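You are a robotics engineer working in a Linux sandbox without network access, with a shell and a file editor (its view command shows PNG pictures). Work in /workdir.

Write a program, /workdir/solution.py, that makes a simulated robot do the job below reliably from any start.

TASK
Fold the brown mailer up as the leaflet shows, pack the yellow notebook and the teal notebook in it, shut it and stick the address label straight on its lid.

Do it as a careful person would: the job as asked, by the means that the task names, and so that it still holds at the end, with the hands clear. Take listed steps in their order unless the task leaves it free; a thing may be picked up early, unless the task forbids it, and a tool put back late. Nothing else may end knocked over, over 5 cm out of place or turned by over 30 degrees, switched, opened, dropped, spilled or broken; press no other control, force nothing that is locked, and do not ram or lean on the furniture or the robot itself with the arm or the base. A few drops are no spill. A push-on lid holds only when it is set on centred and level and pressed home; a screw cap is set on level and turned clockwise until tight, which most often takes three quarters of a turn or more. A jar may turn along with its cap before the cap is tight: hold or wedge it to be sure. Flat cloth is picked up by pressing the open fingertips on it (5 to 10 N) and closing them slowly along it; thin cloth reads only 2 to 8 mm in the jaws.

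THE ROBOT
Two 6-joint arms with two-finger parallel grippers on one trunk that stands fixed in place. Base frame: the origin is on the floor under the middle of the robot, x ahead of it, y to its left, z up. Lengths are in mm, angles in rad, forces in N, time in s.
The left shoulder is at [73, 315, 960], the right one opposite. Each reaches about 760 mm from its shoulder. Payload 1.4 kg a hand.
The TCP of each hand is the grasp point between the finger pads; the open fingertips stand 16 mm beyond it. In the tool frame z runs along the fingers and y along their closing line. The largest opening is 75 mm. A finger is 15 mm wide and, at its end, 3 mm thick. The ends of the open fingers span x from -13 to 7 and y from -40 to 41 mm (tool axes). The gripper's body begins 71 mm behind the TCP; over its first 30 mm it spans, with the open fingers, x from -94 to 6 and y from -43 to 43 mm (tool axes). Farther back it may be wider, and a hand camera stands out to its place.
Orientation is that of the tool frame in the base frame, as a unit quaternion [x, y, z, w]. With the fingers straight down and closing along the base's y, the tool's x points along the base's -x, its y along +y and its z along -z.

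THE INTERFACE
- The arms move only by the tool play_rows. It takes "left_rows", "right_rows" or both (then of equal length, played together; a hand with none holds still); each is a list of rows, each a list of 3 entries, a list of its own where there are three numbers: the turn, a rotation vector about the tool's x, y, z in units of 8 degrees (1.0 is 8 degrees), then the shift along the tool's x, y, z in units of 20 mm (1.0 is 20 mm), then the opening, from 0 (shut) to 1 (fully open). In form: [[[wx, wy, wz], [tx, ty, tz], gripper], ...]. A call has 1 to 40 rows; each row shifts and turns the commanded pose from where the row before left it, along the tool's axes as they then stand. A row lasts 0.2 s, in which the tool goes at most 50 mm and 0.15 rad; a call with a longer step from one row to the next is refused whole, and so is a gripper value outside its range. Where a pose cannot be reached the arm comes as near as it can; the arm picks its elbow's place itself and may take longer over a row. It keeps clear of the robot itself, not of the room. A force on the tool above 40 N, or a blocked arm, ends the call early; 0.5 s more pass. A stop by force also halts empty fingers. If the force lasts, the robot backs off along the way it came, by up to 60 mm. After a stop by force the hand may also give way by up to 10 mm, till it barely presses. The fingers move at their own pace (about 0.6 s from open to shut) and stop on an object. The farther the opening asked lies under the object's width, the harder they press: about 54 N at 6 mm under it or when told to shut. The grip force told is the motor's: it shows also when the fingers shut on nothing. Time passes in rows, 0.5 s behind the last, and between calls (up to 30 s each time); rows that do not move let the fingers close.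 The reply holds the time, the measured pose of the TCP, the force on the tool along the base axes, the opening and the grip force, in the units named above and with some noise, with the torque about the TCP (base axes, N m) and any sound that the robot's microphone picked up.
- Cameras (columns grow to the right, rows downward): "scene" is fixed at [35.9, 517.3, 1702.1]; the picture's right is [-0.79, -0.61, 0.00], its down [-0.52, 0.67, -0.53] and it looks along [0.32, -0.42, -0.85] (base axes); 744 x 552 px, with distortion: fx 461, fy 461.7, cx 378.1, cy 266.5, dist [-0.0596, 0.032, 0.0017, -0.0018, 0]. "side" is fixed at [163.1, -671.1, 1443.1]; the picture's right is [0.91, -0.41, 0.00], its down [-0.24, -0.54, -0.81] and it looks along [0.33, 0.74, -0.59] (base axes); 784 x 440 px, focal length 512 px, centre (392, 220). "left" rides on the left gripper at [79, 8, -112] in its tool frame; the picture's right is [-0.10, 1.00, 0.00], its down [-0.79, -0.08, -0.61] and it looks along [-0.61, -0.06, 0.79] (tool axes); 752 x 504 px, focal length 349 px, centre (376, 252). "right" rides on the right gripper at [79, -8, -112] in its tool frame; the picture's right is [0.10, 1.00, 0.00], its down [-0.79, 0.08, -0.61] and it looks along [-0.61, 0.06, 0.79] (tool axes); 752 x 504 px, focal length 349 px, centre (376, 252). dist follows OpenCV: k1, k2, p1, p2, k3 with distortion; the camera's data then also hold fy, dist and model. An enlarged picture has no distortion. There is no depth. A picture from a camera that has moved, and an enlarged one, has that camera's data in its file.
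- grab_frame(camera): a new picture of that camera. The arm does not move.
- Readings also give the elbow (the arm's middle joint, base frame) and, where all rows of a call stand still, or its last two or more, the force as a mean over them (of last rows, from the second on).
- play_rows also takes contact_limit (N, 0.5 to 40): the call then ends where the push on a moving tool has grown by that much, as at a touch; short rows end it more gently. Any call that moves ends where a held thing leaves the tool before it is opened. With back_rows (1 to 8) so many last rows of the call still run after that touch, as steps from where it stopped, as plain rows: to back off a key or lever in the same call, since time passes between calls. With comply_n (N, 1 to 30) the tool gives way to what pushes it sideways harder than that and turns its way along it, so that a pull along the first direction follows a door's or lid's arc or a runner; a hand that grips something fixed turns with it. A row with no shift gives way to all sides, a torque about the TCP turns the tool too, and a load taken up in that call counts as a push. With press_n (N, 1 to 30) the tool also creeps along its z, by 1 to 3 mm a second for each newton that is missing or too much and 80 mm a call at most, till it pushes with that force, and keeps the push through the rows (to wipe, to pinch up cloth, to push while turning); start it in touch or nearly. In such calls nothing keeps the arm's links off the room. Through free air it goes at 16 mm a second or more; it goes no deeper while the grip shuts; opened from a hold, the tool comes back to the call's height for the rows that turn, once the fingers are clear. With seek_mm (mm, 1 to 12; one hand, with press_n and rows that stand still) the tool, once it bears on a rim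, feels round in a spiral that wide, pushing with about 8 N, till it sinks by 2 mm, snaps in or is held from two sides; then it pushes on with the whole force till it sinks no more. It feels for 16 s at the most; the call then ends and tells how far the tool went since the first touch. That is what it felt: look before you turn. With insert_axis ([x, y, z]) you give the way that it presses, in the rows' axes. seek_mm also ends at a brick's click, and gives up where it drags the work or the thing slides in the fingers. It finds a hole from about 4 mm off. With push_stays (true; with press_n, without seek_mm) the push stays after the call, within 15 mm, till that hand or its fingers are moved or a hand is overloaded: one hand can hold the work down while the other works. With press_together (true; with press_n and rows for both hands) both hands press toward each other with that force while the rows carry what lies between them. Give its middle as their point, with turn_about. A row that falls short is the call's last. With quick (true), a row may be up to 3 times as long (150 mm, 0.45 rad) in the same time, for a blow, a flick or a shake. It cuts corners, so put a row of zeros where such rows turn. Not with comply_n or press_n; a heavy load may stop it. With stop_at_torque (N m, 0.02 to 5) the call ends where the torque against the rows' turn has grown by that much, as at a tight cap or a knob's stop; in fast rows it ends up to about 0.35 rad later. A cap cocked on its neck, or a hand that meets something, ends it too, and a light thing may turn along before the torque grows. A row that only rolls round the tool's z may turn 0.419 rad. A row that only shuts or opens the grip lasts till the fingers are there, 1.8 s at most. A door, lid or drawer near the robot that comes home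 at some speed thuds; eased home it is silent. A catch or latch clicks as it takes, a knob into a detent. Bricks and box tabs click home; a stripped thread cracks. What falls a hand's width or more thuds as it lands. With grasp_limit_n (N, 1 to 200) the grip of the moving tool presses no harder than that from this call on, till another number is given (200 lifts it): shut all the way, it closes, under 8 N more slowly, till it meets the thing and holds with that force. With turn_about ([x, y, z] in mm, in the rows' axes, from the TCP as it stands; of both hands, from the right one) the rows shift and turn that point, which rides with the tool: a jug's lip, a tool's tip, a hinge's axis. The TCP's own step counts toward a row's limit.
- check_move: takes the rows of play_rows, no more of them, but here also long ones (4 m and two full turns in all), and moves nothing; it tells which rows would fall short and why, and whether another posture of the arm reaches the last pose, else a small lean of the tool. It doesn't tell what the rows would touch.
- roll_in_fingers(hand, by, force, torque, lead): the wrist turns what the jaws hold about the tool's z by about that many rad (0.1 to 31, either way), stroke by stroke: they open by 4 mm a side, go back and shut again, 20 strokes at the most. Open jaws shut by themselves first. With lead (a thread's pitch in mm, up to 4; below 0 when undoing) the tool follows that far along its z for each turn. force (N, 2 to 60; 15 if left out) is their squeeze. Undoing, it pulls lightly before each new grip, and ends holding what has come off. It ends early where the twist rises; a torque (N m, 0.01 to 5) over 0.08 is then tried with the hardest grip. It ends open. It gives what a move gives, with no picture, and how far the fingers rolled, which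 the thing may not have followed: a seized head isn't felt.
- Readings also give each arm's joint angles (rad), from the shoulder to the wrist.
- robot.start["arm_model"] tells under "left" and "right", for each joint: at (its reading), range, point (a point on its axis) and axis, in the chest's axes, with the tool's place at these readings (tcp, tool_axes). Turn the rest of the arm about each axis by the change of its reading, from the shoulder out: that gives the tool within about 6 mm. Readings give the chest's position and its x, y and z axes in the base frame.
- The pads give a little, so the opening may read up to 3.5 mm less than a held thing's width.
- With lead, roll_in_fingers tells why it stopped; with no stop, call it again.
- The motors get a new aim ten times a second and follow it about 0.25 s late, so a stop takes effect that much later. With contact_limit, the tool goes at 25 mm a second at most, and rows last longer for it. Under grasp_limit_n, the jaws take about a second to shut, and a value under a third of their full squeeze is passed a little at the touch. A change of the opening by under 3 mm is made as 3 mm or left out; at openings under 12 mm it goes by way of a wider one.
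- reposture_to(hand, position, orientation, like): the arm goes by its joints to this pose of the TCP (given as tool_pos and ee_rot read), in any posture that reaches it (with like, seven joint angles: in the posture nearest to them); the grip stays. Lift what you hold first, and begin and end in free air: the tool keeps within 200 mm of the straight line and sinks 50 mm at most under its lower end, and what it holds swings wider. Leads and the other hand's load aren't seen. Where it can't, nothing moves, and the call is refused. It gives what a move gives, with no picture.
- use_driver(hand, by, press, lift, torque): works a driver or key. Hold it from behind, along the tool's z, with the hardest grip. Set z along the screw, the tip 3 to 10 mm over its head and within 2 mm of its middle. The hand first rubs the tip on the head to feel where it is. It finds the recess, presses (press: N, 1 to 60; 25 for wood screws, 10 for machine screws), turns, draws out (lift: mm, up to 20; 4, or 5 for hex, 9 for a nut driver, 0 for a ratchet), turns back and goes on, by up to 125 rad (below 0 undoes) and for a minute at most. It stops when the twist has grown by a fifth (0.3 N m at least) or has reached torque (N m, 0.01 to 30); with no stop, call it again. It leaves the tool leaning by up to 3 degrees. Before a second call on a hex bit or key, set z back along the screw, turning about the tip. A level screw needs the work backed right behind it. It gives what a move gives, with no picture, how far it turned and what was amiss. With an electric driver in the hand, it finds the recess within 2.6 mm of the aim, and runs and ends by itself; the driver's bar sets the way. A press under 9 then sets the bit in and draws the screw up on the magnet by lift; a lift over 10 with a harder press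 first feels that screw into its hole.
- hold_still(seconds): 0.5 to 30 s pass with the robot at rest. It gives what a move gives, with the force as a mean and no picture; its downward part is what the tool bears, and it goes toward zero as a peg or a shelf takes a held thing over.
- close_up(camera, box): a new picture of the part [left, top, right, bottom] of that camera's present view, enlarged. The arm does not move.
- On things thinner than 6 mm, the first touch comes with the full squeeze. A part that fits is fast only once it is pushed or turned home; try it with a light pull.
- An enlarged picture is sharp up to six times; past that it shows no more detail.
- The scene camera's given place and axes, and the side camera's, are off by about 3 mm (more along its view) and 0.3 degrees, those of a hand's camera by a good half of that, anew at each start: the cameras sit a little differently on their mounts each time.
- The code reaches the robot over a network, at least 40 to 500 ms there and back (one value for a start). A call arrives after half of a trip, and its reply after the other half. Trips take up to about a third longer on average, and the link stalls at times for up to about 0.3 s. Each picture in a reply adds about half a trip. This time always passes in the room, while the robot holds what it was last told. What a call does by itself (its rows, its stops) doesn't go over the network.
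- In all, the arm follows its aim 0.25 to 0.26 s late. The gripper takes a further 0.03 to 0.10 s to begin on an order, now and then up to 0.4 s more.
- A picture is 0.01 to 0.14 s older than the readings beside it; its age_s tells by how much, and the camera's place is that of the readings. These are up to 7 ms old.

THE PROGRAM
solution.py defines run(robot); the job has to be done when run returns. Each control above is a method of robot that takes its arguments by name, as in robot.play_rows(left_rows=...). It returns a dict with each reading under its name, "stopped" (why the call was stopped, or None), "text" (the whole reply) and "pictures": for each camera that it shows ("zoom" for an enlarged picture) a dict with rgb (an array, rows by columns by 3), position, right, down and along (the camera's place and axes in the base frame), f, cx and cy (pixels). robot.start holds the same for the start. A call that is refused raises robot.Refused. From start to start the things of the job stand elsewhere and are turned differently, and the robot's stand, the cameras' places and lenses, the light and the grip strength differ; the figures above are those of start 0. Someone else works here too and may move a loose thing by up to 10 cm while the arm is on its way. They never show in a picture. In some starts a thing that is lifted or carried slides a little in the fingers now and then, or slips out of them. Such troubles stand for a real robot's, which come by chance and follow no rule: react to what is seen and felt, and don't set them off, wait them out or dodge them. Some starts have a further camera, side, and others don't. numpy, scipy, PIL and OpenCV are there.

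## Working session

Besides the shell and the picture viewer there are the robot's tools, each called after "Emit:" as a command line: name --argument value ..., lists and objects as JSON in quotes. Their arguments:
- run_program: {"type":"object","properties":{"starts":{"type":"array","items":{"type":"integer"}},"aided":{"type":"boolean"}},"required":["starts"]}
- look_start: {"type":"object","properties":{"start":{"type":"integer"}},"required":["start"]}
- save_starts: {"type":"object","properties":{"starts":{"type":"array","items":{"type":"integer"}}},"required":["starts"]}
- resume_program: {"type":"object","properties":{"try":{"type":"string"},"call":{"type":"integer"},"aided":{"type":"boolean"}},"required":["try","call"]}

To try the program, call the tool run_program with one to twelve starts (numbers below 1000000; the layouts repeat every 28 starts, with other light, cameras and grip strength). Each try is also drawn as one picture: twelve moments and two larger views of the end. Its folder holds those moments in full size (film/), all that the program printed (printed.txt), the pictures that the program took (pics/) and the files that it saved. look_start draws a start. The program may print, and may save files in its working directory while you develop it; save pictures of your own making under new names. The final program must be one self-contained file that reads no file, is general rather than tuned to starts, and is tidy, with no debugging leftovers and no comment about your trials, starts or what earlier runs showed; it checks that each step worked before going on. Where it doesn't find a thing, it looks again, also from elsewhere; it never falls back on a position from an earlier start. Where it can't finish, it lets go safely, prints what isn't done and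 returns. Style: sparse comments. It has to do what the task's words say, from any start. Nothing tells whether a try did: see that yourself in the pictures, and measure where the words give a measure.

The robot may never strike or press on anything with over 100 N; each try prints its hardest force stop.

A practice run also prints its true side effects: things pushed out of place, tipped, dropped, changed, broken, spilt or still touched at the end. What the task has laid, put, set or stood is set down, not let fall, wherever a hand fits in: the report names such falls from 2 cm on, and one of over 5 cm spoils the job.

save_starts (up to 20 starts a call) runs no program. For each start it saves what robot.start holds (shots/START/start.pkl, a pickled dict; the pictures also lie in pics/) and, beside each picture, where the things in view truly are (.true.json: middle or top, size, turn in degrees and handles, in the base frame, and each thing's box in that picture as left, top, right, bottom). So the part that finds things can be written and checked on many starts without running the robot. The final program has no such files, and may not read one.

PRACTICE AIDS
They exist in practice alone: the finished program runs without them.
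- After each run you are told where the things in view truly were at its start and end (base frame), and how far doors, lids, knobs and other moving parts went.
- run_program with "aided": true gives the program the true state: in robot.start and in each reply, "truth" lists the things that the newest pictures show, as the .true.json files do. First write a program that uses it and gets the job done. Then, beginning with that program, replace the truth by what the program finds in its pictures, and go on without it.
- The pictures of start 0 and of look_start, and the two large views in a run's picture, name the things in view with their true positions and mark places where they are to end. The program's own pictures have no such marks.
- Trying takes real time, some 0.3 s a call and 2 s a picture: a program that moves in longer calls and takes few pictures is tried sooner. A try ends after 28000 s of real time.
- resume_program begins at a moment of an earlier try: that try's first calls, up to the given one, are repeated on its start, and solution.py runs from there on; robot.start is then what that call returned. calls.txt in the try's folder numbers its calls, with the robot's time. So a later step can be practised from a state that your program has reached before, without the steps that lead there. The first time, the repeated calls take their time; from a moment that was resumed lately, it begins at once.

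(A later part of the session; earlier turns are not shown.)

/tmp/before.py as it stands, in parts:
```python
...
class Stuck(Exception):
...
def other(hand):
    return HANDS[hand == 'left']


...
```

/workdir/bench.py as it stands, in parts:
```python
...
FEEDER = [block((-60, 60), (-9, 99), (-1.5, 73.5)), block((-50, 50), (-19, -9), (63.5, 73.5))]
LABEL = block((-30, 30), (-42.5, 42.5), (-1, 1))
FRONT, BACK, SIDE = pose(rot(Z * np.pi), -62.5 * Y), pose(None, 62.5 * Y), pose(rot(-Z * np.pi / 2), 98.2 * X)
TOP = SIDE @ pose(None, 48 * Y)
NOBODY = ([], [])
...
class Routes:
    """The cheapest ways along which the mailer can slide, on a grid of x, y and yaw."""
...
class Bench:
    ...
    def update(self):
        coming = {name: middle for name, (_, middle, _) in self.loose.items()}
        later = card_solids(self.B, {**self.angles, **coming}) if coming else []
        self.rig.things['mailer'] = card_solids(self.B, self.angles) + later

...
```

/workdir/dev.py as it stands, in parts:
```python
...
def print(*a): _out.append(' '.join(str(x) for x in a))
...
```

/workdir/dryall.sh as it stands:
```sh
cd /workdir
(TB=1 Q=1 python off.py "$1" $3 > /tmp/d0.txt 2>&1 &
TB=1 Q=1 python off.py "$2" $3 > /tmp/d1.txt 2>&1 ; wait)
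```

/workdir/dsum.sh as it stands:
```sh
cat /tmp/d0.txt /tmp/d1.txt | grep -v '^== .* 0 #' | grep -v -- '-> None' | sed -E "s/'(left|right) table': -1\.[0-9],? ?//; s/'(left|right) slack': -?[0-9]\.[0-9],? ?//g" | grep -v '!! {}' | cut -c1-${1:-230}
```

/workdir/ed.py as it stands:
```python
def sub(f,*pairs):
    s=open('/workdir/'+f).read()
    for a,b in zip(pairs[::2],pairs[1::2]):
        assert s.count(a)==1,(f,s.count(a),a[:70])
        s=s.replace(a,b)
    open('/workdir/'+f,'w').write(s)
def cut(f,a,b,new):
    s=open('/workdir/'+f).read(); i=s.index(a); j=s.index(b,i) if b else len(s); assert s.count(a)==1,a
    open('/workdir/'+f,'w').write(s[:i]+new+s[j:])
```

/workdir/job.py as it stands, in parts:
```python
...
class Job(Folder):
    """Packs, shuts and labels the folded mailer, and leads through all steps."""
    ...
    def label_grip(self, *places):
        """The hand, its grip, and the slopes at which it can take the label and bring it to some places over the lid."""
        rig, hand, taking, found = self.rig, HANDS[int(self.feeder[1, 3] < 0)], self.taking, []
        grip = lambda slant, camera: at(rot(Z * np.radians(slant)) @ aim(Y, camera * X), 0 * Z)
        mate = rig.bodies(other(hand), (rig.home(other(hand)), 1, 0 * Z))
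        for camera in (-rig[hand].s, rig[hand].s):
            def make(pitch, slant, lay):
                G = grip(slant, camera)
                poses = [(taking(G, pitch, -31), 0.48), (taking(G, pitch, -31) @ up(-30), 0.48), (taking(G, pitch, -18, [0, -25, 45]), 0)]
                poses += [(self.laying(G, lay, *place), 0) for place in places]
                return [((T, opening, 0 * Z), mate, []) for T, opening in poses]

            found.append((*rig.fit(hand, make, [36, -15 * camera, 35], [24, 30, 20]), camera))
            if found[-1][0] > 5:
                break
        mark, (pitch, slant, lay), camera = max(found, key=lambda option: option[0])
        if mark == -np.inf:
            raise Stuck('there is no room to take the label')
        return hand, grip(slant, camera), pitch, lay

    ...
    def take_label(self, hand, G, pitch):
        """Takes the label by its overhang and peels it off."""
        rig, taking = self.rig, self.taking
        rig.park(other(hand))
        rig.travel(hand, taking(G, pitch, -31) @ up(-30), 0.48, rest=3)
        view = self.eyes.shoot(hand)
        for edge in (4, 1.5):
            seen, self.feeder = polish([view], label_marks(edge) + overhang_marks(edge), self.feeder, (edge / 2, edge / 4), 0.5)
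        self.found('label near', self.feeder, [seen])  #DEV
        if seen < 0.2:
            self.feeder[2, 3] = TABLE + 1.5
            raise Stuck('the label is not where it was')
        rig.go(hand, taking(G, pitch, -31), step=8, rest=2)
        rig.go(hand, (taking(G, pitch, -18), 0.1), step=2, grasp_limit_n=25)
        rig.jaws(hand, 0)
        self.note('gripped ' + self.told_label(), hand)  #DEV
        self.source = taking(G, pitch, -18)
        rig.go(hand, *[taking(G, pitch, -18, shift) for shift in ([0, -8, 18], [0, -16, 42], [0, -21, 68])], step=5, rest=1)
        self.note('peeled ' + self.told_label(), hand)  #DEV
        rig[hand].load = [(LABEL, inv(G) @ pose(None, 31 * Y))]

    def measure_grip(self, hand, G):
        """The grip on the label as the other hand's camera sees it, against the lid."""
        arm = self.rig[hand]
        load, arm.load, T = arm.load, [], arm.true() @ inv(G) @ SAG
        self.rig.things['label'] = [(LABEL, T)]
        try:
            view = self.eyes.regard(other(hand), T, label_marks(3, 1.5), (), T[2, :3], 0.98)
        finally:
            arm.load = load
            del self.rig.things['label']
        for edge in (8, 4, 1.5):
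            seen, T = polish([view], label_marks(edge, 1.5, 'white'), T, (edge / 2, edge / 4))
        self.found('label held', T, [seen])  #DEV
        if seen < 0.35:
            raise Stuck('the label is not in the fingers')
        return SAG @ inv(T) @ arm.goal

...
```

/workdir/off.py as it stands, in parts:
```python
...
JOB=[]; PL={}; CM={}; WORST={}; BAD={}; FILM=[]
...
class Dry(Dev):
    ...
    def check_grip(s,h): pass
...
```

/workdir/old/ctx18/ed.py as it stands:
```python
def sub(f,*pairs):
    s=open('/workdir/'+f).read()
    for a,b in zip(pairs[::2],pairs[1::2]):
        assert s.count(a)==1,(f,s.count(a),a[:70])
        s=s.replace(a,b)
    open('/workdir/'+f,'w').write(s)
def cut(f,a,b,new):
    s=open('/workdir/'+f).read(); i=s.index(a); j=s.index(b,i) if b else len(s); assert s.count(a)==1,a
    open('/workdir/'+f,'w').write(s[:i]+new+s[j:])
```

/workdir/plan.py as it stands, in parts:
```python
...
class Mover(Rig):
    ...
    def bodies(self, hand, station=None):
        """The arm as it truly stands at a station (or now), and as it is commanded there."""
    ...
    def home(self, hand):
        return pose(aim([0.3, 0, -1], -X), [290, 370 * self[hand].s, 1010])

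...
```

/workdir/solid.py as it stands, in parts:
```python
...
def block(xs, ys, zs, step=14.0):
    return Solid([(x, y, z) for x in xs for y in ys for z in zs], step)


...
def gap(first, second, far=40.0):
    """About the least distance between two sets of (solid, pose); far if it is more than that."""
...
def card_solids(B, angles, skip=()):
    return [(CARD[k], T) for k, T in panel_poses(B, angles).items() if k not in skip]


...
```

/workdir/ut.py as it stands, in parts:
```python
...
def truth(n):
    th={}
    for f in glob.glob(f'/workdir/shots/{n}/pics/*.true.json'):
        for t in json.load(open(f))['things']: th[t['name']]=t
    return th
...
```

```bash
cd /workdir; cat off.py; cat solid.py; cat mk.py; cat tidy.py | head -60
```

```text
"""off.py layouts [last step] : dry run with true places; env F = slice of frames to draw, V = views, Q = quiet"""
import sys,os,pickle,glob,json,mk,builtins,ut
from draw import *
exec(mk.source('st.py',None)); print=builtins.print
Arm.bent=lambda a:a.goal if a.goal is not None else a.true()
class Fake:
    Refused=Exception
    def __init__(s,start): s.start=start; s.r=dict(start,stopped=None,text=''); s.r.pop('truth',None); s.T={}; s.n=0; s.truth={}
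    def play_rows(s,**k):
        r=s.r=dict(s.r); s.n+=1
        for h in HANDS:
            T=s.T.setdefault(h,Chain(h).fk(np.delete(r[h+'_joint angles'],2)))
            for w,t,g in k.get(h+'_rows',[]):
                if np.linalg.norm(t)*20>50.01 or np.linalg.norm(w)*np.radians(8)>.1501: print('  !! ROW TOO LONG',h)
                if not 0<=g<=1: print('  !! BAD OPENING',g)
                T=T@pose(rot(np.radians(8)*np.array(w)),20*np.array(t)); r[h+'_gripper_width']=75*g
            s.T[h]=T; r[h+'_joint angles']=np.insert(PL[h][0] if h in PL else Chain(h).ik(T)[0],2,0)
        r['heard']='click'; r['right_grasp_force']=3; r['t']+=.7+.2*len(k.get('left_rows') or k.get('right_rows')); return r
    def hold_still(s,seconds): s.r['t']+=seconds; return s.r
JOB=[]; PL={}; CM={}; WORST={}; BAD={}; FILM=[]
_drive=Rig.drive
def drive(rig,plans,*a,**k):
    for h in HANDS: PL.setdefault(h,(rig[h].q,rig[h].grip))
    n=len(next(iter(plans.values())))
    for i in range((n-1)%2,n,2):
        for h in plans: PL[h]=plans[h][i][:2]
        S={h:rig.body(h,*PL[h]) for h in HANDS}
        for h in plans: CM[h]=rig[h].command(plans[h][i][0],plans[h][i][2],0)
        C={h:hand_solids(rig[h],CM.get(h,rig[h].cmd),PL[h][1],whole=True) for h in HANDS}
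        v={'hands':(gap(S['left'],S['right'],9),5),'cmd hands':(gap(C['left'],C['right'],9),3),'cmd stand':(min(gap(C[h][:17],STAND,9) for h in plans),3),'cmd margin':(min(100*rig[h].margin(CM[h]) for h in plans),1)}
        for h in plans:
            v.update({f'{h} {n}':(gap(S[h][:17],p,9),2) for n,p in rig.things.items() if n!='mailer'})
            v.update({h+' wall':(rig.wall-corners(S[h])[:,1].max(),-1.5),h+' table':(lowest(S[h])-760,-.9),h+' slack':(100*rig[h].slack(rig[h].true(PL[h][0]+rig[h].sag(PL[h][0]))),2)})
        for n,(x,lim) in v.items():
            if x<lim:
                if x<WORST.get(n,99): BAD[n]=(S,rig.things.get('mailer',[]))
                WORST[n]=round(float(min(x,WORST.get(n,99))),1)
    return _drive(rig,plans,*a,**k)
Rig.drive=drive
def note(s,tag,*h):
    if WORST: print('   ',tag,'!!',WORST); WORST.clear()
    if tag!='end': FILM.append((tag,{h:s.rig.body(h) for h in HANDS},s.rig.things['mailer']+s.rig.things['holder']+s.rig.things['feeder'],s.B))
def shot(tag,S,M,B,view): return draw([(S['left'][:17]+S['left'][20:],(200,120,90)),(S['right'][:17]+S['right'][20:],(110,190,110)),(M,(110,160,215))],B,view,title=tag)
def why(rig,hand,station,mate,card):
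    a=rig[hand]; T=inv(a.stand(a.errors))@station[0]; q=a.ik(T)[0]-a.errors[:6]; m=np.minimum(q-a.LO,a.HI-q)
    real,told=rig.bodies(hand,station)
    v={f'j{m.argmin()+1}':100*m.min(),'reach':100*(q[2]-.55) if a.ik(T)[1]<0 else -31-a.ik(T)[1]}
    v.update({n:gap(real[:17]+real[20:],p) for n,p in rig.things.items() if n!='mailer'})
    v.update(mate=gap(real[:17]+real[20:],mate[0]),cmdmate=gap(told[:19],mate[1][:19]),cmdstand=gap(told[:17],STAND),self=gap(told[:13],told[17:20]),table=lowest(real[8:17])-755,wall=rig.wall-corners(real)[:,1].max(),
        twist=200*(.42-np.linalg.norm(rotvec(real[8][1][:3,:3].T@told[8][1][:3,:3]))))
    if station[2][2]<-3: v['rim']=apply(station[0],TIP)[0]-rig.rim-6
    for c in card: v['card '+[k for k in CARD if CARD[k] is c[0]][0]]=5+2*gap(real[:17],[c])
    return {k:round(float(x)) for k,x in v.items() if x<9}
_fit=Mover.fit
def fit(rig,hand,make,best,spread):
    mark,x=_fit(rig,hand,make,best,spread)
    w=[why(rig,hand,*m) for m in make(*x)]
    if any(w): print('    why',hand,x,w)
    return mark,x
_way=Mover.way_to
def way_to(rig,hand,T,opening,margin=14.,n=0):
    t=time.time(); w=_way(rig,hand,T,opening,margin,n)
    if w is None:
        a=rig[hand]; out=[]
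        for q in (a.q,a.joints_for(T)):
            p=rig.body(hand,q,opening); m=p[:17]+p[20:]
            v={n:gap(m,x) for n,x in rig.things.items()}; v.update(mate=gap(m,rig.body(other(hand))),own=gap(p[:13],p[17:20]),floor=lowest(m)-rig.floor,depth=rig.depth-corners(m)[:,0].max())
            out.append((np.round(q,2).tolist(),{k:round(x) for k,x in v.items() if x<20}))
        print('    no way',hand,margin,round(time.time()-t),*out); BAD['way']=({hand:rig.body(hand,a.joints_for(T),opening),other(hand):rig.body(other(hand))},sum(rig.things.values(),[]))
    return w
Mover.way_to=way_to
RIMS={}
def places(n):
    t=ut.truth(n); a,b=(np.array(t[c+' notebook']['centre'][:2]) for c in ('teal','yellow')); l=t['address label']
    return true_state(t)[0],flat_pose(*(a+b)/2,np.arctan2(*(b-a)[::-1])-np.pi/2),flat_pose(*l['centre'][:2],np.radians(l['yaw']))
class Dry(Dev):
    note=note; told=told_label=found=glanced=lambda *a:''
    def begin(s,what,attempt): s.note('end'); print(f"== {what} {attempt} #{s.rig.robot.n} t={s.rig.reply['t']:.0f} cpu={time.process_time()-s.cpu:.0f}")
    def survey(s):
        rig=s.rig; s.B,s.holder,s.feeder=places(s.layout); s.update(); s.stock(); rig.things['feeder']=[(p,s.feeder) for p in FEEDER]; s.widen(rig.things['mailer']); rig.clear(); s.widen(rig.things['holder'])
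        views=[s.eyes.shoot(c) for c in s.eyes.offsets]
        s.depth=max(s.depth,corners(rig.things['mailer'])[:,0].max()+10); rig.floor=TABLE; rig.rim=RIMS.get(s.layout) or table_edge(views)
        rig.depth=max(s.depth+25,s.holder[0,3]+125,s.feeder[0,3]+60); print('rim',rig.rim,'wall',round(rig.wall))
    def find(s,what,marks,T,views,*sight):
        hand=HANDS[int(T[1,3]<0)]; s.rig.park(other(hand)); v=s.eyes.regard(hand,T,marks,(),*sight); share=v.share(apply(T,np.vstack([P for *_,P in marks])))
        if share<.9: print('    share',what,share)
        return T
    def track(s,views,shift,ranges):
        t=s.tracker(views,s.B,shift,ranges); t.spread=np.diag(t.foresee(views[0])[1]); t.count=t.foresee(views[0])[0]; return 1,t
    def looked(s,q,fit,views,sure):
        if fit.count<60: print('    few edges',fit.count)
        views.append(views[0]); fit.spread=np.eye(len(fit.spread))*.01
    def approach(s,*a): s.wary=False; Job.approach(s,*a)
    def check_grip(s,h): pass
    def let_go(s): raise SystemError
def dry(n,last=99):
    start=ut.start(n); PL.clear(); CM.clear(); FILM.clear(); job=Dry(Fake(start)); job.layout=n; job.cpu=time.process_time(); JOB[:]=[job]
    try:
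        for k,step in enumerate(job.steps()):
            if k<=last: job.step(*step)
        job.begin('END',0)
    except (Stuck,SystemError) as e: print('STUCK',e,' '.join(re.findall(r'line \d+, in (\w+)',traceback.format_exc())[2:-3]))
    return job
if __name__=='__main__':
    Mover.fit=fit; Eyes.shoot=lambda e,c,*a:e.preview(c); polish=lambda v,m,T,*a:(1,T); likeness=lambda *a:1
    if os.environ.get('Q'): print=lambda *a:None if str(a[0]) in('fit','packed','resync') else builtins.print(*a,flush=True)
    for n in eval('['+sys.argv[1]+']'):
        print('########',n); job=dry(n,int(sys.argv[2]) if len(sys.argv)>2 else 99)
    V=eval(os.environ.get('V','[(-60,25),(0,0),(-90,89)]'))
    if 'F' in os.environ: sheet([shot(*f,v) for f in eval('FILM['+os.environ['F']+']') for v in V],max(3,len(V)) if len(V)>1 else 4)
    elif BAD: sheet([shot(n,*b,job.B,v) for n,b in list(BAD.items())[:3] for v in V])


class Solid:
    """A convex body: its faces, and points along its edges. Card can slip between points that are over 3 mm apart."""

    def __init__(self, corners, step=9.0):
        corners = np.asarray(corners, float)
        hull = ConvexHull(corners)
        self.corners = corners[hull.vertices]
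        self.faces = np.unique(np.round(hull.equations, 4), axis=0)
        points = [self.corners]
        for i, (tri, near) in enumerate(zip(hull.simplices, hull.neighbors)):
            for k, j in enumerate(near):
                if j > i and hull.equations[i, :3] @ hull.equations[j, :3] < 0.999:
                    a, b = corners[np.delete(tri, k)]
                    points.append(np.linspace(a, b, int(np.linalg.norm(b - a) / step) + 2)[1:-1])
        self.points = np.vstack(points)
        self.centre = (corners.min(0) + corners.max(0)) / 2
        self.radius = np.linalg.norm(corners - self.centre, axis=1).max()

    def distance(self, P):
        return (P @ self.faces[:, :3].T + self.faces[:, 3]).max(-1)


def block(xs, ys, zs, step=14.0):
    return Solid([(x, y, z) for x in xs for y in ys for z in zs], step)


def drum(a, b, r):
    a, b = np.array(a, float), np.array(b, float)
    u = unit(np.cross(b - a, [0.3, 0.5, 0.8]))
    v = np.cross(unit(b - a), u)
    return Solid([p + r * (u * np.cos(t) + v * np.sin(t)) for p in (a, b) for t in np.arange(10) * np.pi / 5], 12)


def _finger(s):
    cuts = [(16, -6, 3.0), (-12, -31, 6.5), (-45, -64, 20.5), (-56, -93, 23.5), (-70, -93, 23.5)]
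    return [Solid([(x, s * y, z) for z, x0, t in pair for x in (x0, 6.5) for y in (0, t)], 3) for pair in zip(cuts, cuts[1:])]


FINGERS = {s: _finger(s) for s in (1, -1)}
PALM = [block((-94, 6.5), (-43, 43), (-92, -64), 3), drum((-44, 0, -92), (-44, 0, -200), 31), block((-94, -70), (-15, 15), (-111, -92), 3)]
CAMERA = {s: [block((70, 101), (8 * s - 13, 8 * s + 13), (-139, -106), 3), block((-16, 72), (8 * s - 6, 8 * s + 6), (-131, -119), 3)] for s in (1, -1)}
WRIST = [drum((280, 0, 250), (358, 0, 250), 36), drum((265, -38, 324), (265, 38, 324), 36), block((265, 345), (-32, 32), (260, 345), 25)]
FOREARM = block((10, 250), (-32, 32), (285, 358), 25)
UPPER_ARM = [block((-15, 55), (-35, 35), (0, 264), 40), drum((20, -64, 264), (20, 64, 264), 58), drum((20, -55, 0), (20, 55, 0), 60)]


def hand_solids(arm, T, opening, q=None, whole=False):
    """The arm with its hand at true pose T, as (solid, pose) pairs: 8 of the fingers, 5 of palm and camera, 4 of wrist and
    forearm and, if whole, 3 of the upper arm."""
    parts = [(f, T @ pose(None, [0, s * 37.5 * opening, 0])) for s in (1, -1) for f in FINGERS[s]]
    parts += [(p, T) for p in PALM + CAMERA[arm.s]]
    links = arm.links(arm.ik(T)[0] if q is None else q)
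    at = pose(None, arm.base)
    parts += [(w, links[3] @ at) for w in WRIST] + [(FOREARM, links[2] @ at)]
    return parts + [(u, links[1] @ at) for u in UPPER_ARM if whole]


def gap(first, second, far=40.0):
    """About the least distance between two sets of (solid, pose); far if it is more than that."""
    if not first or not second:
        return far
    ca, cb = (np.array([T[:3, :3] @ s.centre + T[:3, 3] for s, T in parts]) for parts in (first, second))
    apart = np.linalg.norm(ca[:, None] - cb, axis=2) - np.add.outer([s.radius for s, _ in first], [s.radius for s, _ in second])
    for k in np.argsort(apart, axis=None):
        i, j = divmod(k, len(second))
        if apart[i, j] >= far:
            break
        (a, A), (b, B) = first[i], second[j]
        D = inv(B) @ A
        far = min(far, b.distance(apply(D, a.points)).min(), a.distance(apply(inv(D), b.points)).min())
    return far


def corners(parts):
    return np.vstack([apply(T, solid.corners) for solid, T in parts])


def lowest(parts):
    return corners(parts)[:, 2].min()


CARD = {k: Solid([p + d * Z for p in v[3] for d in (-1.5, 1.5)], 6) for k, v in PANELS.items()}


def card_solids(B, angles, skip=()):
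    return [(CARD[k], T) for k, T in panel_poses(B, angles).items() if k not in skip]


STAND = [(block((-100, 160), (-420, 420), (740, 893), 30), np.eye(4))]
"""mk.py steps.py [run# [start] ck#]  -> solution.py"""
import sys,glob,base64
SRC='core model vis arm solid plan track sight bench fold job'.split()
def source(steps,ck=None):
    st=base64.b64encode(open(ck,'rb').read()).decode() if ck else ''
    return ''.join(open(f'/workdir/{f}.py').read() for f in SRC+['dev'])+open(steps).read()+f'\nSTATE={st!r}\n'
def find(args):
    if not args: return None
    run=f'runs/{int(args[0]):03d}_'+(f'start{args[1]}' if len(args)>2 else '*')
    return glob.glob(f'{run}/ck_{args[-1]}_*.pkl')[0]
if __name__=='__main__':
    ck=find(sys.argv[2:]); open('solution.py','w').write(source(sys.argv[1],ck))
    if ck: print('try',ck.split('/')[1],'call',ck[:-4].split('_')[-1])
"""tidy.py -> solution.py (final form)"""
import re,ast,collections
from mk import SRC
HEAD='''"""Folds the mailer, packs both notebooks, shuts it and sticks the label on its lid.

The arms are soft and their readings are off, so they are first calibrated on the flat mailer, and forces are made by commanding
poses beyond the contact. After each move the mailer's creases are measured in pictures, and a move that fell short is made again.
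"""
'''
TITLES=dict(model="The mailer's blank",vis='Pictures',arm='Moving the soft arms',solid='Keeping clear of things',track="Measuring the mailer's creases",sight='Cameras and their calibration',bench='Placing the mailer',fold='Folding the walls',job='Packing, shutting and labelling')
src=HEAD+''.join((f'\n\n# --- {TITLES[f]} ---\n\n'+open(f'/workdir/{f}.py').read().lstrip('\n')) if f in TITLES else open(f'/workdir/{f}.py').read() for f in SRC)
src=''.join(l for l in src.splitlines(True) if '#DEV' not in l and 'set_printoptions' not in l)
import io,tokenize,textwrap
LIMIT=130
def wrap_once(src):
    lines=src.split('\n'); stack=[]; prev=None; cands=collections.defaultdict(list)
    for t in tokenize.generate_tokens(io.StringIO(src).readline):
        r,c=t.start; line=lines[r-1] if r<=len(lines) else ''
        if len(line)>LIMIT:
            ind=len(line)-len(line.lstrip())
            if t.type==tokenize.STRING and t.string.startswith('"""') and t.start[0]==t.end[0]:
                parts=line.strip().split('. '); k=max(range(1,len(parts)),key=lambda k:-abs(len('. '.join(parts[:k]))-len(line)/2),default=0)
                lines[r-1:r]=[' '*ind+'. '.join(parts[:k])+'.',' '*ind+'. '.join(parts[k:])] if k else textwrap.wrap(line,LIMIT-10,subsequent_indent=' '*ind); return '\n'.join(lines)
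            if t.type==tokenize.COMMENT:
                lines[r-1:r]=[' '*ind+'# '+p for p in textwrap.wrap(t.string[2:],LIMIT-12)] if c==ind else [' '*ind+'# '+t.string[2].upper()+t.string[3:]+'.',line[:c].rstrip()]; return '\n'.join(lines)
            if stack and prev and prev.start[0]==r and c<=LIMIT and line[c-1]==' ' and not any(k[2] for k in stack):
                kind=0 if t.string=='for' else 1 if prev.string==',' and not lam else 2 if t.string in('if','else','and','or') else 3 if t.string in '+-' and line[c+1]==' ' else 4 if t.string in '@*' and line[c+1]==' ' else None
                if kind is not None:
                    col=stack[-1][1]+1; rest=len(line)-c; hang=col+rest>LIMIT
                    if c>col+6: cands[r].append((len(stack)*3+kind*1.2+4.5*hang+(ind+8+rest>LIMIT)*3+(rest<14)*3+abs(c-len(line)*0.58)/30,c,ind+8 if hang else col))
        if t.type==tokenize.OP and t.string in '([{': stack.append((r,c,False))
        elif t.type==tokenize.FSTRING_START: stack.append((r,c,True))
        elif t.type==tokenize.FSTRING_END or t.type==tokenize.OP and t.string in ')]}': stack.pop()
        if t.string in('lambda','for'): lam=True
        elif prev is None or t.string in(':','in'): lam=False
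        prev=t
    if cands:
        for r in sorted(cands,reverse=True):
            _,c,col=min(cands[r]); line=lines[r-1]; lines[r-1:r]=[line[:c].rstrip(),' '*col+line[c:]]
        return '\n'.join(lines)
def shape(s): return re.sub(r'(\\n)? +',' ',ast.dump(ast.parse(s)))
before=shape(src)
while (new:=wrap_once(src)): src=new
assert shape(src)==before
open('/workdir/solution.py','w').write(src)
tree=ast.parse(src); used=collections.Counter()
for n in ast.walk(tree):
    if isinstance(n,ast.Name) and isinstance(n.ctx,ast.Load): used[n.id]+=1
    if isinstance(n,ast.Attribute) and isinstance(n.ctx,ast.Load): used[n.attr]+=1
for n in ast.walk(tree):
    names=[n.name] if isinstance(n,(ast.FunctionDef,ast.ClassDef)) else [n.id] if isinstance(n,ast.Name) and isinstance(n.ctx,ast.Store) else [n.attr] if isinstance(n,ast.Attribute) and isinstance(n.ctx,ast.Store) else [a.asname or a.name for a in n.names] if isinstance(n,(ast.Import,ast.ImportFrom)) else []
    for k in names:
        if not used[k] and not k.startswith('_') and k!='run': print('unused',k,n.lineno)
    if isinstance(n,ast.FunctionDef):
        loads={m.id for m in ast.walk(n) if isinstance(m,ast.Name) and isinstance(m.ctx,ast.Load)}
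        for k in {m.id for m in ast.walk(n) if isinstance(m,ast.Name) and isinstance(m.ctx,ast.Store)}|{a.arg for a in n.args.args}:
            if k not in loads and k not in('_','self'): print('unused local',k,'in',n.name)
print(len(src.splitlines()),'lines; longest',max(map(len,src.splitlines())))
```

```bash
cd /workdir; mkdir -p old/ctx20; cp *.py old/ctx20/; python - <<'E'
from ed import *
sub('off.py',"        for n,(x,lim) in v.items():","""        if JOB and JOB[0].feeder is not None and JOB[0].source is None or JOB and not getattr(JOB[0],'taking_now',0):
          if JOB[0].feeder is not None:
            O=[(OVER,JOB[0].feeder)]
            v.update({h+' overhang':(gap(S[h][:17]+S[h][20:],O,30),14) for h in plans}); v['mailer overhang']=(gap(rig.things.get('mailer',[]),O,30),10)
        for n,(x,lim) in v.items():""")
sub('off.py',"JOB=[]; PL={}","OVER=block((-30,30),(-42.5,-19),(72.5,74.5),3)\nJOB=[]; PL={}")
sub('off.py',"    def check_grip(s,h): pass","    def check_grip(s,h): pass\n    def take_label(s,*a): s.taking_now=1; Job.take_label(s,*a)")
sub('off.py',"if JOB and JOB[0].feeder is not None and JOB[0].source is None or JOB and not getattr(JOB[0],'taking_now',0):","if JOB and not getattr(JOB[0],'taking_now',0):")
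E
time bash dryall.sh "24" "10"; bash dsum.sh 200
```

```text
######## 24
rim 265.5 wall 445
settle [385.6   0.  -79.8] 27716 -> [415  75 160] 35 86
settle [ 346.8   76.5 -114. ] 14109 -> [415  75 160] 30 88
settle [ 353.8  113.5 -161.6] 614 -> [415  75 160] 23 90
settle [405.8  80.8 165.8] 30085 -> [385 -30 260] 29 90
    why left [54.6 -3.7 30.5 11.8] [{'j6': 6}, {'j4': 8, 'reach': 6}, {}, {}, {}, {}, {}, {'j6': 6}]
    no way right 14.0 7 ([0.33, -0.11, 1.85, 0.99, 1.18, 0.74], {}) ([0.34, 0.27, 2.26, 0.46, 1.59, 0.52], {'mailer': 7})
    ear !! {'right overhang': -0.7}
    ridge !! {'cmd stand': 1.8}
settle [ 385.  -30. -100.] 14 -> [400 -15 270] 1 2
    no way left 14.0 6 ([0.85, 0.26, 1.35, 1.18, 1.73, 0.96], {}) ([0.44, 0.32, 2.22, 0.19, 1.7, 0.42], {'mailer': 5})
    pinched 0.1 !! {'left table': -3.7}
    no way right 14.0 6 ([-0.3, -0.22, 1.88, 1.19, 1.48, -0.29], {}) ([0.55, 0.37, 2.14, 0.19, 1.54, 0.8], {'mailer': 5})
    no way right 14.0 7 ([-0.3, -0.22, 1.88, 1.19, 1.48, -0.29], {}) ([0.64, 0.29, 2.27, -0.12, 1.68, 0.45], {'mailer': 8})
######## 10
rim 205.5 wall 564
settle [350.9 179.9 -69.8] 12618 -> [400 180 190] 41 61
settle [ 354.4  167.2 -121. ] 17335 -> [400 180 190] 33 63
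settle [ 393.2  178.1 -162.6] 1523 -> [400 180 190] 29 65
    end !! {'right slack': -15.4}
    no way right 14.0 5 ([-0.3, -0.22, 1.88, 1.19, 1.48, -0.29], {}) ([0.99, 1.06, 0.86, 0.91, 1.75, 0.86], {'mailer': -1})
settle [ 399.   179.7 -168.9] 23242 -> [385 150 290] 73 401
    why left [ 55.  -14.5  27.6  15. ] [{'j6': 3}, {'j4': 3}, {'card fearL': 6}, {'card fearL': 6}, {'card fearL': 6}, {'card fearL': 6}, {'card fearL': 6, 'card wingL': 6}, {'j6': 3, 'card fearL': 6,
    why right [-5.9  6.5  6.3 13.5] [{'j4': -8, 'reach': -56}, {'reach': -111}, {'reach': -105}, {'reach': -79}, {'reach': -74}, {'reach': -69}, {'j4': 6, 'reach': -63}, {'j4': -1, 'reach': -48}]
settle [400. 150. -90.] 1149 -> [385 150 290] 65 438
    pinched 3 !! {'right table': -2.9}
settle [385. 150. -70.] 62 -> [400 165 280] 40 177
settle [400. 165. -80.] 280 -> [400  60 270] 14 6
    no way left 14.0 7 ([-0.25, 0.46, 1.8, 1.05, 0.59, 0.43], {}) ([0.2, 0.25, 2.33, 0.13, 1.61, 0.21], {'mailer': 5})
    pinched 0.0 !! {'left table': -3.7}
    no way right 14.0 7 ([-0.3, -0.22, 1.88, 1.19, 1.48, -0.29], {}) ([0.7, 0.52, 1.96, 0.12, 1.55, 1.1], {'mailer': 4})
    why right [ 57.  -17.5  34.7] [{'stand': 8, 'feeder': 8}, {'stand': 8}, {}]
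    why right [ 57.2 -17.7  40.2] [{'stand': 9, 'feeder': 8}, {'stand': 8}, {}, {}, {}, {}]
    why right [58.4 45.  35.6] [{'feeder': 6}, {'stand': 6, 'cmdstand': 7, 'self': 9}, {}, {}, {}, {'j6': 7, 'stand': 9}]
real	2m15.476s
user	4m12.653s
sys	0m2.317s
```

```bash
cd /workdir; cat > /tmp/geo.py <<'E'
import sys; sys.path.insert(0,'/workdir')
import ut, numpy as np
for n in range(28):
    t=ut.truth(n); l=t['address label']; c=np.array(l['centre'][:2]); y=np.radians(l['yaw'])
    tip=c+42.5*np.array([np.sin(y),-np.cos(y)])
    a=np.array(t['teal notebook']['centre'][:2])
    print(n,'label',c.round(),'yaw',round(l['yaw']),'tip',tip.round(),'teal',a.round())
E
python /tmp/geo.py; grep -n "things\[" *.py | grep -v "^solution\|^off\|^old"
```

```text
0 label [ 429. -273.] yaw -84 tip [ 387. -277.] teal [454. 394.]
1 label [ 431. -350.] yaw -124 tip [ 396. -326.] teal [555. 216.]
2 label [ 411. -460.] yaw -84 tip [ 369. -464.] teal [550. 196.]
3 label [ 408. -492.] yaw -54 tip [ 374. -517.] teal [385. 239.]
4 label [ 308. -336.] yaw -109 tip [ 268. -322.] teal [486. 258.]
5 label [ 493. -323.] yaw -75 tip [ 452. -334.] teal [489. 302.]
6 label [ 470. -310.] yaw -94 tip [ 428. -307.] teal [318. 380.]
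7 label [ 362. -301.] yaw -87 tip [ 320. -303.] teal [414. 308.]
8 label [ 530. -225.] yaw -101 tip [ 488. -217.] teal [625. 378.]
9 label [ 403. -283.] yaw -74 tip [ 362. -295.] teal [481. 419.]
10 label [ 291. -187.] yaw -93 tip [ 249. -185.] teal [309. 423.]
11 label [ 438. -232.] yaw -108 tip [ 398. -219.] teal [361. 374.]
12 label [ 393. -377.] yaw -82 tip [ 351. -383.] teal [471. 265.]
13 label [ 545. -441.] yaw -120 tip [ 508. -420.] teal [421. 197.]
14 label [ 597. -300.] yaw -76 tip [ 556. -310.] teal [464. 344.]
15 label [ 568. -345.] yaw -91 tip [ 526. -344.] teal [502. 274.]
16 label [ 501. -273.] yaw -75 tip [ 460. -284.] teal [388. 299.]
17 label [ 423. -237.] yaw -68 tip [ 384. -253.] teal [536. 368.]
18 label [ 375. -206.] yaw -108 tip [ 335. -193.] teal [500. 425.]
19 label [ 278. -277.] yaw -113 tip [ 239. -260.] teal [405. 330.]
20 label [ 490. -404.] yaw -121 tip [ 454. -382.] teal [564. 165.]
21 label [ 489. -255.] yaw -76 tip [ 448. -265.] teal [385. 318.]
22 label [ 583. -292.] yaw -88 tip [ 541. -293.] teal [451. 302.]
23 label [ 463. -406.] yaw -109 tip [ 423. -392.] teal [545. 275.]
24 label [ 519. -202.] yaw -87 tip [ 477. -204.] teal [586. 285.]
25 label [ 520. -297.] yaw -118 tip [ 482. -277.] teal [353. 350.]
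26 label [ 381. -324.] yaw -61 tip [ 344. -345.] teal [471. 218.]
27 label [ 461. -432.] yaw -128 tip [ 428. -406.] teal [589. 180.]
bench.py:111:            self.depth = max(self.depth, corners(rig.things['mailer'])[:, 0].max() + 10)
bench.py:112:            self.widen(rig.things['mailer'])
bench.py:149:        self.widen(self.rig.things['holder'])
bench.py:153:        self.rig.things['holder'] = [(HOLDER, self.holder)] + books
bench.py:157:        self.rig.things['feeder'] = [(part, self.feeder) for part in FEEDER]
bench.py:162:        self.rig.things['mailer'] = card_solids(self.B, self.angles) + later
bench.py:246:        routes = Routes(self.angles, [rig.things['holder'], rig.things['feeder'], *shun], rig.rim, self.depth, rig.wall - 15, x)
job.py:252:        self.rig.things['label'] = [(LABEL, T)]
job.py:257:            del self.rig.things['label']
lb.py:6:job.feeder=flat_pose(404.8,-491.5,np.radians(-53.5)); rig.things['feeder']=[(p,job.feeder) for p in FEEDER]
```

```bash
cd /workdir; python - <<'E'
from ed import *
sub('bench.py',"LABEL = block((-30, 30), (-42.5, 42.5), (-1, 1))\n","LABEL = block((-30, 30), (-42.5, 42.5), (-1, 1))\nOVERHANG = block((-33, 33), (-46, -19), (69, 78), 6)  # a touch here levers the label off its feeder\n")
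sub('bench.py',"        self.rig.things['feeder'] = [(part, self.feeder) for part in FEEDER]\n","        self.rig.things.update(feeder=[(part, self.feeder) for part in FEEDER], label=[(OVERHANG, self.feeder)])\n")
sub('bench.py',"        routes = Routes(self.angles, [rig.things['holder'], rig.things['feeder'], *shun], rig.rim, self.depth, rig.wall - 15, x)\n",
"        things = [rig.things['holder'], rig.things['feeder'] + rig.things['label'], *shun]\n        routes = Routes(self.angles, things, rig.rim, self.depth, rig.wall - 15, x)\n")
sub('job.py',"""        mate = rig.bodies(other(hand), (rig.home(other(hand)), 1, 0 * Z))
        for camera in (-rig[hand].s, rig[hand].s):""","""        mate = rig.bodies(other(hand), (rig.home(other(hand)), 1, 0 * Z))
        overhang = rig.things.pop('label')
        for camera in (-rig[hand].s, rig[hand].s):""")
sub('job.py',"""        mark, (pitch, slant, lay), camera = max(found""","""        rig.things['label'] = overhang
        mark, (pitch, slant, lay), camera = max(found""")
sub('job.py',"""            raise Stuck('the label is not where it was')
""","""            raise Stuck('the label is not where it was')
        rig.things['label'] = []
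""")
sub('job.py',"""            arm.load = load
            del self.rig.things['label']
""","""            arm.load, self.rig.things['label'] = load, []
""")
sub('off.py',"rig.things['feeder']=[(p,s.feeder) for p in FEEDER];","rig.things['feeder']=[(p,s.feeder) for p in FEEDER]; rig.things['label']=[(OVERHANG,s.feeder)];")
sub('off.py',"    def check_grip(s,h): pass\n","""    def check_grip(s,h): pass
    def carry(s,way):
        g=min(gap(card_solids(B,s.angles),[(OVER,s.feeder)],30) for B in [s.B]+list(way))
        if g<14: print('    carry overhang',round(g,1))
        Job.carry(s,way)
""")
E
cat > dryset.sh <<'E'
cd /workdir
(TB=1 Q=1 python off.py "$1" $4 > /tmp/$3_0.txt 2>&1 &
TB=1 Q=1 python off.py "$2" $4 > /tmp/$3_1.txt 2>&1 ; wait)
cp /tmp/$3_0.txt /tmp/d0.txt; cp /tmp/$3_1.txt /tmp/d1.txt
E
time bash dryset.sh "24,8,18" "10,11,21" a; bash dsum.sh 220 | grep -v "no way"
```

```text
######## 24
rim 265.5 wall 445
settle [385.6   0.  -79.8] 28301 -> [400  75 160] 50 300
settle [ 346.8   76.5 -114. ] 14109 -> [400  75 160] 44 302
settle [ 353.8  113.5 -161.6] 714 -> [400  75 160] 38 304
settle [393.1  80.8 165.8] 86 -> [400  75 160] 34 306
settle [399.   75.9 160.9] 30777 -> [400 120 280] 33 99
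    why left [53.1 -4.  11.9 12.6] [{'j6': 5}, {'j4': 8, 'reach': 6}, {}, {}, {}, {}, {}, {'j6': 5}]
    pinched 3 !! {'right table': -2.5}
settle [400. 120. -80.] 55 -> [400   0 270] 7 2
    pinched 0.1 !! {'left table': -3.7}
######## 8
rim 313.5 wall 614
settle [419.  160.  -77.1] 26009 -> [415 105 170] 17 8
settle [ 402.9  138.8 -130.6] 14049 -> [415 105 170] 12 10
settle [413.2 110.1 178.9] 79 -> [415 105 170] 6 12
    pried !! {'right overhang': 8.9}
    pried !! {'right overhang': 8.9}
settle [414.7 105.8 171.3] 30255 -> [400  90 270] 23 27
    pinched 3 !! {'right table': -2.6}
    pinched 0.1 !! {'left table': -3.8}
    end !! {'right slack': -31.0, 'cmd margin': -12.1}
######## 18
rim 250.5 wall 570
settle [ 458.3  233.2 -157.1] 10613 -> [415 180 170] 45 286
    under !! {'right overhang': 13.8}
settle [421.5 188.  174.9] 34879 -> [385 135 290] 48 208
    why left [54.8 -9.1  1.4 20.5] [{'j6': -3, 'card tuck': -9}, {'j4': -1, 'reach': 6}, {}, {}, {}, {'card wingL': -1}, {'card lid': -3, 'card tuck': 6, 'card wingL': -27}, {'j6': -3, 'card lid': -18, 'card tuck': -22, 
    why right [-8.  12.7  1.7 14.6] [{'j4': -6, 'reach': -32, 'card tuck': 7}, {'reach': -112, 'card lid': 1, 'card tuck': -16}, {'reach': -106, 'card lid': -1, 'card tuck': -19}, {'reach': -69}, {'reach': -3}, {'reach':
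settle [385. 135. -90.] 133 -> [385 135 290] 36 209
    pinched 3 !! {'right table': -3.1}
settle [385. 135. -70.] 539 -> [400  45 270] 12 5
    pinched 0.1 !! {'left table': -3.7}
######## 10
rim 205.5 wall 564
settle [350.9 179.9 -69.8] 12618 -> [400 180 190] 41 61
settle [ 354.4  167.2 -121. ] 17335 -> [400 180 190] 33 63
settle [ 393.2  178.1 -162.6] 1523 -> [400 180 190] 29 65
    end !! {'right slack': -15.4}
settle [ 399.   179.7 -168.9] 23242 -> [385 150 290] 73 401
    why left [ 55.  -14.5  27.6  15. ] [{'j6': 3}, {'j4': 3}, {'card fearL': 6}, {'card fearL': 6}, {'card fearL': 6}, {'card fearL': 6}, {'card fearL': 6, 'card wingL': 6}, {'j6': 3, 'card fearL': 6, 'card wingL': 4}]
    why right [-5.9  6.5  6.3 13.5] [{'j4': -8, 'reach': -56}, {'reach': -111}, {'reach': -105}, {'reach': -79}, {'reach': -74}, {'reach': -69}, {'j4': 6, 'reach': -63}, {'j4': -1, 'reach': -48}]
settle [400. 150. -90.] 1149 -> [385 150 290] 65 438
    pinched 3 !! {'right table': -2.9}
settle [385. 150. -70.] 62 -> [400 165 280] 40 177
settle [400. 165. -80.] 280 -> [400  60 270] 14 6
    pinched 0.0 !! {'left table': -3.7}
    why right [ 57.  -17.5  34.7] [{'stand': 8, 'feeder': 8}, {'stand': 8}, {}]
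    why right [ 57.2 -17.7  40.2] [{'stand': 9, 'feeder': 8}, {'stand': 8}, {}, {}, {}, {}]
    why right [58.4 45.  35.6] [{'feeder': 6}, {'stand': 6, 'cmdstand': 7, 'self': 9}, {}, {}, {}, {'j6': 7, 'stand': 9}]
######## 11
rim 205.5 wall 509
settle [ 399.   236.7 -177.2] 4149 -> [400 135 160] 36 126
    under !! {'right label': 1.9, 'right overhang': 4.9}
settle [399.9 163.  171.9] 32332 -> [400 105 270] 27 17
    why right [-37.8  25.   23.5  19.8] [{}, {'reach': 0}, {}, {}, {}, {}, {}, {'card tuck': -23}]
    pinched 3 !! {'right table': -2.9}
settle [400. 105. -90.] 241 -> [400  15 270] 7 4
    pinched 0.0 !! {'left table': -3.7}
######## 21
rim 202.5 wall 462
settle [ 339.9  -12.6 -104.1] 17392 -> [400  75 160] 48 194
settle [ 340.    61.9 -134.6] 4318 -> [400  75 160] 42 196
settle [378.2  73.  178.3] 357 -> [400  75 160] 36 198
settle [396.7  74.7 162.7] 30415 -> [400  60 280] 79 401
    why left [49.5 -5.2 14.5 20.2] [{'j6': -8, 'card tuck': -25}, {'j4': -3, 'reach': -7}, {}, {}, {'card wingL': 7}, {'card wingL': -20}, {'card lid': -30, 'card tuck': -34, 'card wingL': -29}, {'j6': -8, 'card lid': -2
    pinched 3 !! {'right table': -3.1}
settle [400.  60. -80.] 310 -> [400 -15 270] 4 2
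    pinched 0.0 !! {'left table': -3.4}
real	6m40.233s
user	12m53.528s
sys	0m2.906s
```

```bash
cd /workdir; grep -n -B6 -A4 "slack': -31" /tmp/a_0.txt | cut -c1-260; time bash dryset.sh "0,17,19,25" "16,9,7,26" b; bash dsum.sh 200 | grep -v "no way\|pinched.*table"
```

```text
85-== fold a wing of the lid 0 #231 t=740 cpu=88
86-settle [400.  90. -90.] 11 -> None -9 1
87-== bend the tuck flap 0 #253 t=819 cpu=96
88-settle [400.  90. -90.] 11 -> None -9 1
89-== shut the lid 0 #267 t=866 cpu=100
90-settle [400.  90. -90.] 11 -> None -9 1
91:    end !! {'right slack': -31.0, 'cmd margin': -12.1}
92-== stick the label on 0 #286 t=921 cpu=102
93-== smooth the label down 0 #311 t=995 cpu=115
94-settle [400.  90. -90.] 11 -> None -9 1
95-== END 0 #318 t=1026 cpu=117
######## 0
rim 301.5 wall 619
settle [ 456.   115.3 -112. ] 52607 -> [415 150 170] 20 25
settle [ 421.1  144.8 -161.3] 2998 -> [415 150 170] 14 27
settle [415.9 149.2 174.3] 30858 -> [400  90 270] 21 12
    why right [-6.7  1.3  2.9 13.8] [{'j4': -10, 'reach': -41}, {'reach': -109, 'card lid': 2, 'card tuck': -1}, {'reach': -103, 'card lid': 8, 'card tuck': -2}, {'reach': -74}, {'reach': -52}, {'j4':
settle [400.  90. -90.] 15 -> [400 -15 270] 4 2
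######## 17
rim 301.5 wall 493
settle [453.   71.9 -44.6] 11875 -> [430  30  20] 42 205
settle [433.4  36.3  10.3] 166 -> [430  30  20] 36 207
    why left [-36.1   0.   24. ] [{'twist': 4}, {'reach': 0}]
settle [430.5  30.9  18.5] 43127 -> [400 135 280] 38 81
settle [400. 135. -80.] 236 -> [400  30 270] 10 4
######## 19
rim 205.5 wall 459
settle [400.2 119.4 162.8] 34092 -> [400  60 270] 18 8
    why left [ 33.8 -10.3   0.8  12.2] [{'j6': 8}, {}, {}, {}, {}, {}, {'card tuck': 8}, {'j6': 8}]
    why right [-55.   25.   38.9  14.6] [{}, {'reach': 1}, {}, {}, {}, {}, {}, {'card tuck': -2}]
settle [400.  60. -90.] 235 -> [400 -15 270] 3 2
settle [400. -15. -90.] 4626 -> [400 -45 280] 14 49
######## 25
rim 253.5 wall 495
settle [410.1  -4.6 -52. ] 11099 -> [415 105 170] 22 59
settle [376.   24.8 -92.8] 35154 -> [415 105 170] 17 61
settle [ 370.9   42.  -141.4] 3315 -> [415 105 170] 11 63
settle [408.4  95.5 177.3] 27764 -> [400  30 270] 12 3
    why left [55.  -6.4 16.8 13.3] [{'j6': 3}, {'j4': 3}, {}, {}, {}, {}, {'card tuck': 6}, {'j6': 3}]
settle [400.  30. -90.] 95 -> [400 -15 270] 2 2
######## 16
rim 244.5 wall 445
settle [ 421.    45.1 -128.3] 13314 -> [415  75 160] 24 61
settle [ 415.9   83.3 -172.3] 349 -> [415  75 160] 19 63
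settle [415.1  76.2 164.2] 30146 -> [355  45 270] 49 401
    why left [53.8 -0.6 50.  17. ] [{'j6': -1, 'card tuck': -12}, {'j4': 9, 'reach': 1}, {}, {}, {}, {'card lid': 5, 'card tuck': 6, 'card wingL': -7}, {'card lid': -12, 'card tuck': -25, 'card wingL'
    ridge !! {'cmd stand': -7.9}
settle [355.  45. -90.] 368 -> [400 -15 270] 3 2
######## 9
rim 319.5 wall 606
settle [ 427.1   74.8 -116.8] 27704 -> [415 150 170] 19 23
settle [ 416.8  126.  -170.5] 43 -> [415 150 170] 13 25
settle [415.3 146.4 172.9] 31495 -> [400  90 270] 21 10
    why right [-3.1  3.5  1.2 12.3] [{'j4': -7, 'reach': -32}, {'reach': -109, 'card lid': 2, 'card tuck': 7}, {'reach': -103, 'card tuck': 7}, {'reach': -74}, {'reach': -49}, {'reach': -44}, {'j4': 6
settle [400.  90. -90.] 3066 -> [400 -15 270] 7 5
######## 7
rim 256.5 wall 449
settle [474.7  89.9 -51.1] 19651 -> [415 -60  20] 33 113
settle [462.2  13.5 -41.7] 11473 -> [415 -60  20] 29 115
settle [422.1 -49.    2.3] 184 -> [415 -60  20] 23 117
    why left [-50.   0.  28.] [{'twist': -12}, {'reach': -70}]
settle [416.1 -58.3  17.3] 22044 -> [400  60 290] 35 102
settle [400.  60. -70.] 397 -> [400 -15 270] 4 2
######## 26
rim 253.5 wall 445
settle [467.9 -70.6 -38.8] 13253 -> [415 -75  30] 114 297
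settle [435.7 -99.8  11.2] 979 -> [415 -75  30] 101 299
    why left [-50.   0.  28.] [{'twist': -21}, {'reach': -92}]
    why right [  2.  -32.5  93.5  49.6  13.9] [{'feeder': 9}, {'feeder': 9}, {}]
    under !! {'cmd stand': -0.4, 'left stand': -2.7}
settle [418.1 -78.7  27.2] 21802 -> [370  60 300] 55 129
settle [370.  60. -60.] 4996 -> [355 -75 270] 109 401
settle [355. -75. -90.] 101 -> [370 -90 240] 80 450
    why right [-54.3 -24.   79.7  24.1 303.9] [{'card front': 8, 'card topR': 7, 'card innerR': 7}, {'card front': 8, 'card topR': 7, 'card innerR': 7}, {'card front': 8, 'card topR': 7, 'card innerR'
settle [ 370.  -90. -120.] 42 -> [400 -15 270] 7 2
    why right [ 53.3 -21.   39.7] [{'feeder': 8}, {'j3': 9}, {'j6': 9}]
    why right [ 54.  -20.9  39.7] [{'feeder': 8}, {}, {'j6': 9}, {}, {}, {}]
real	9m16.401s
user	17m24.693s
sys	0m2.724s
```

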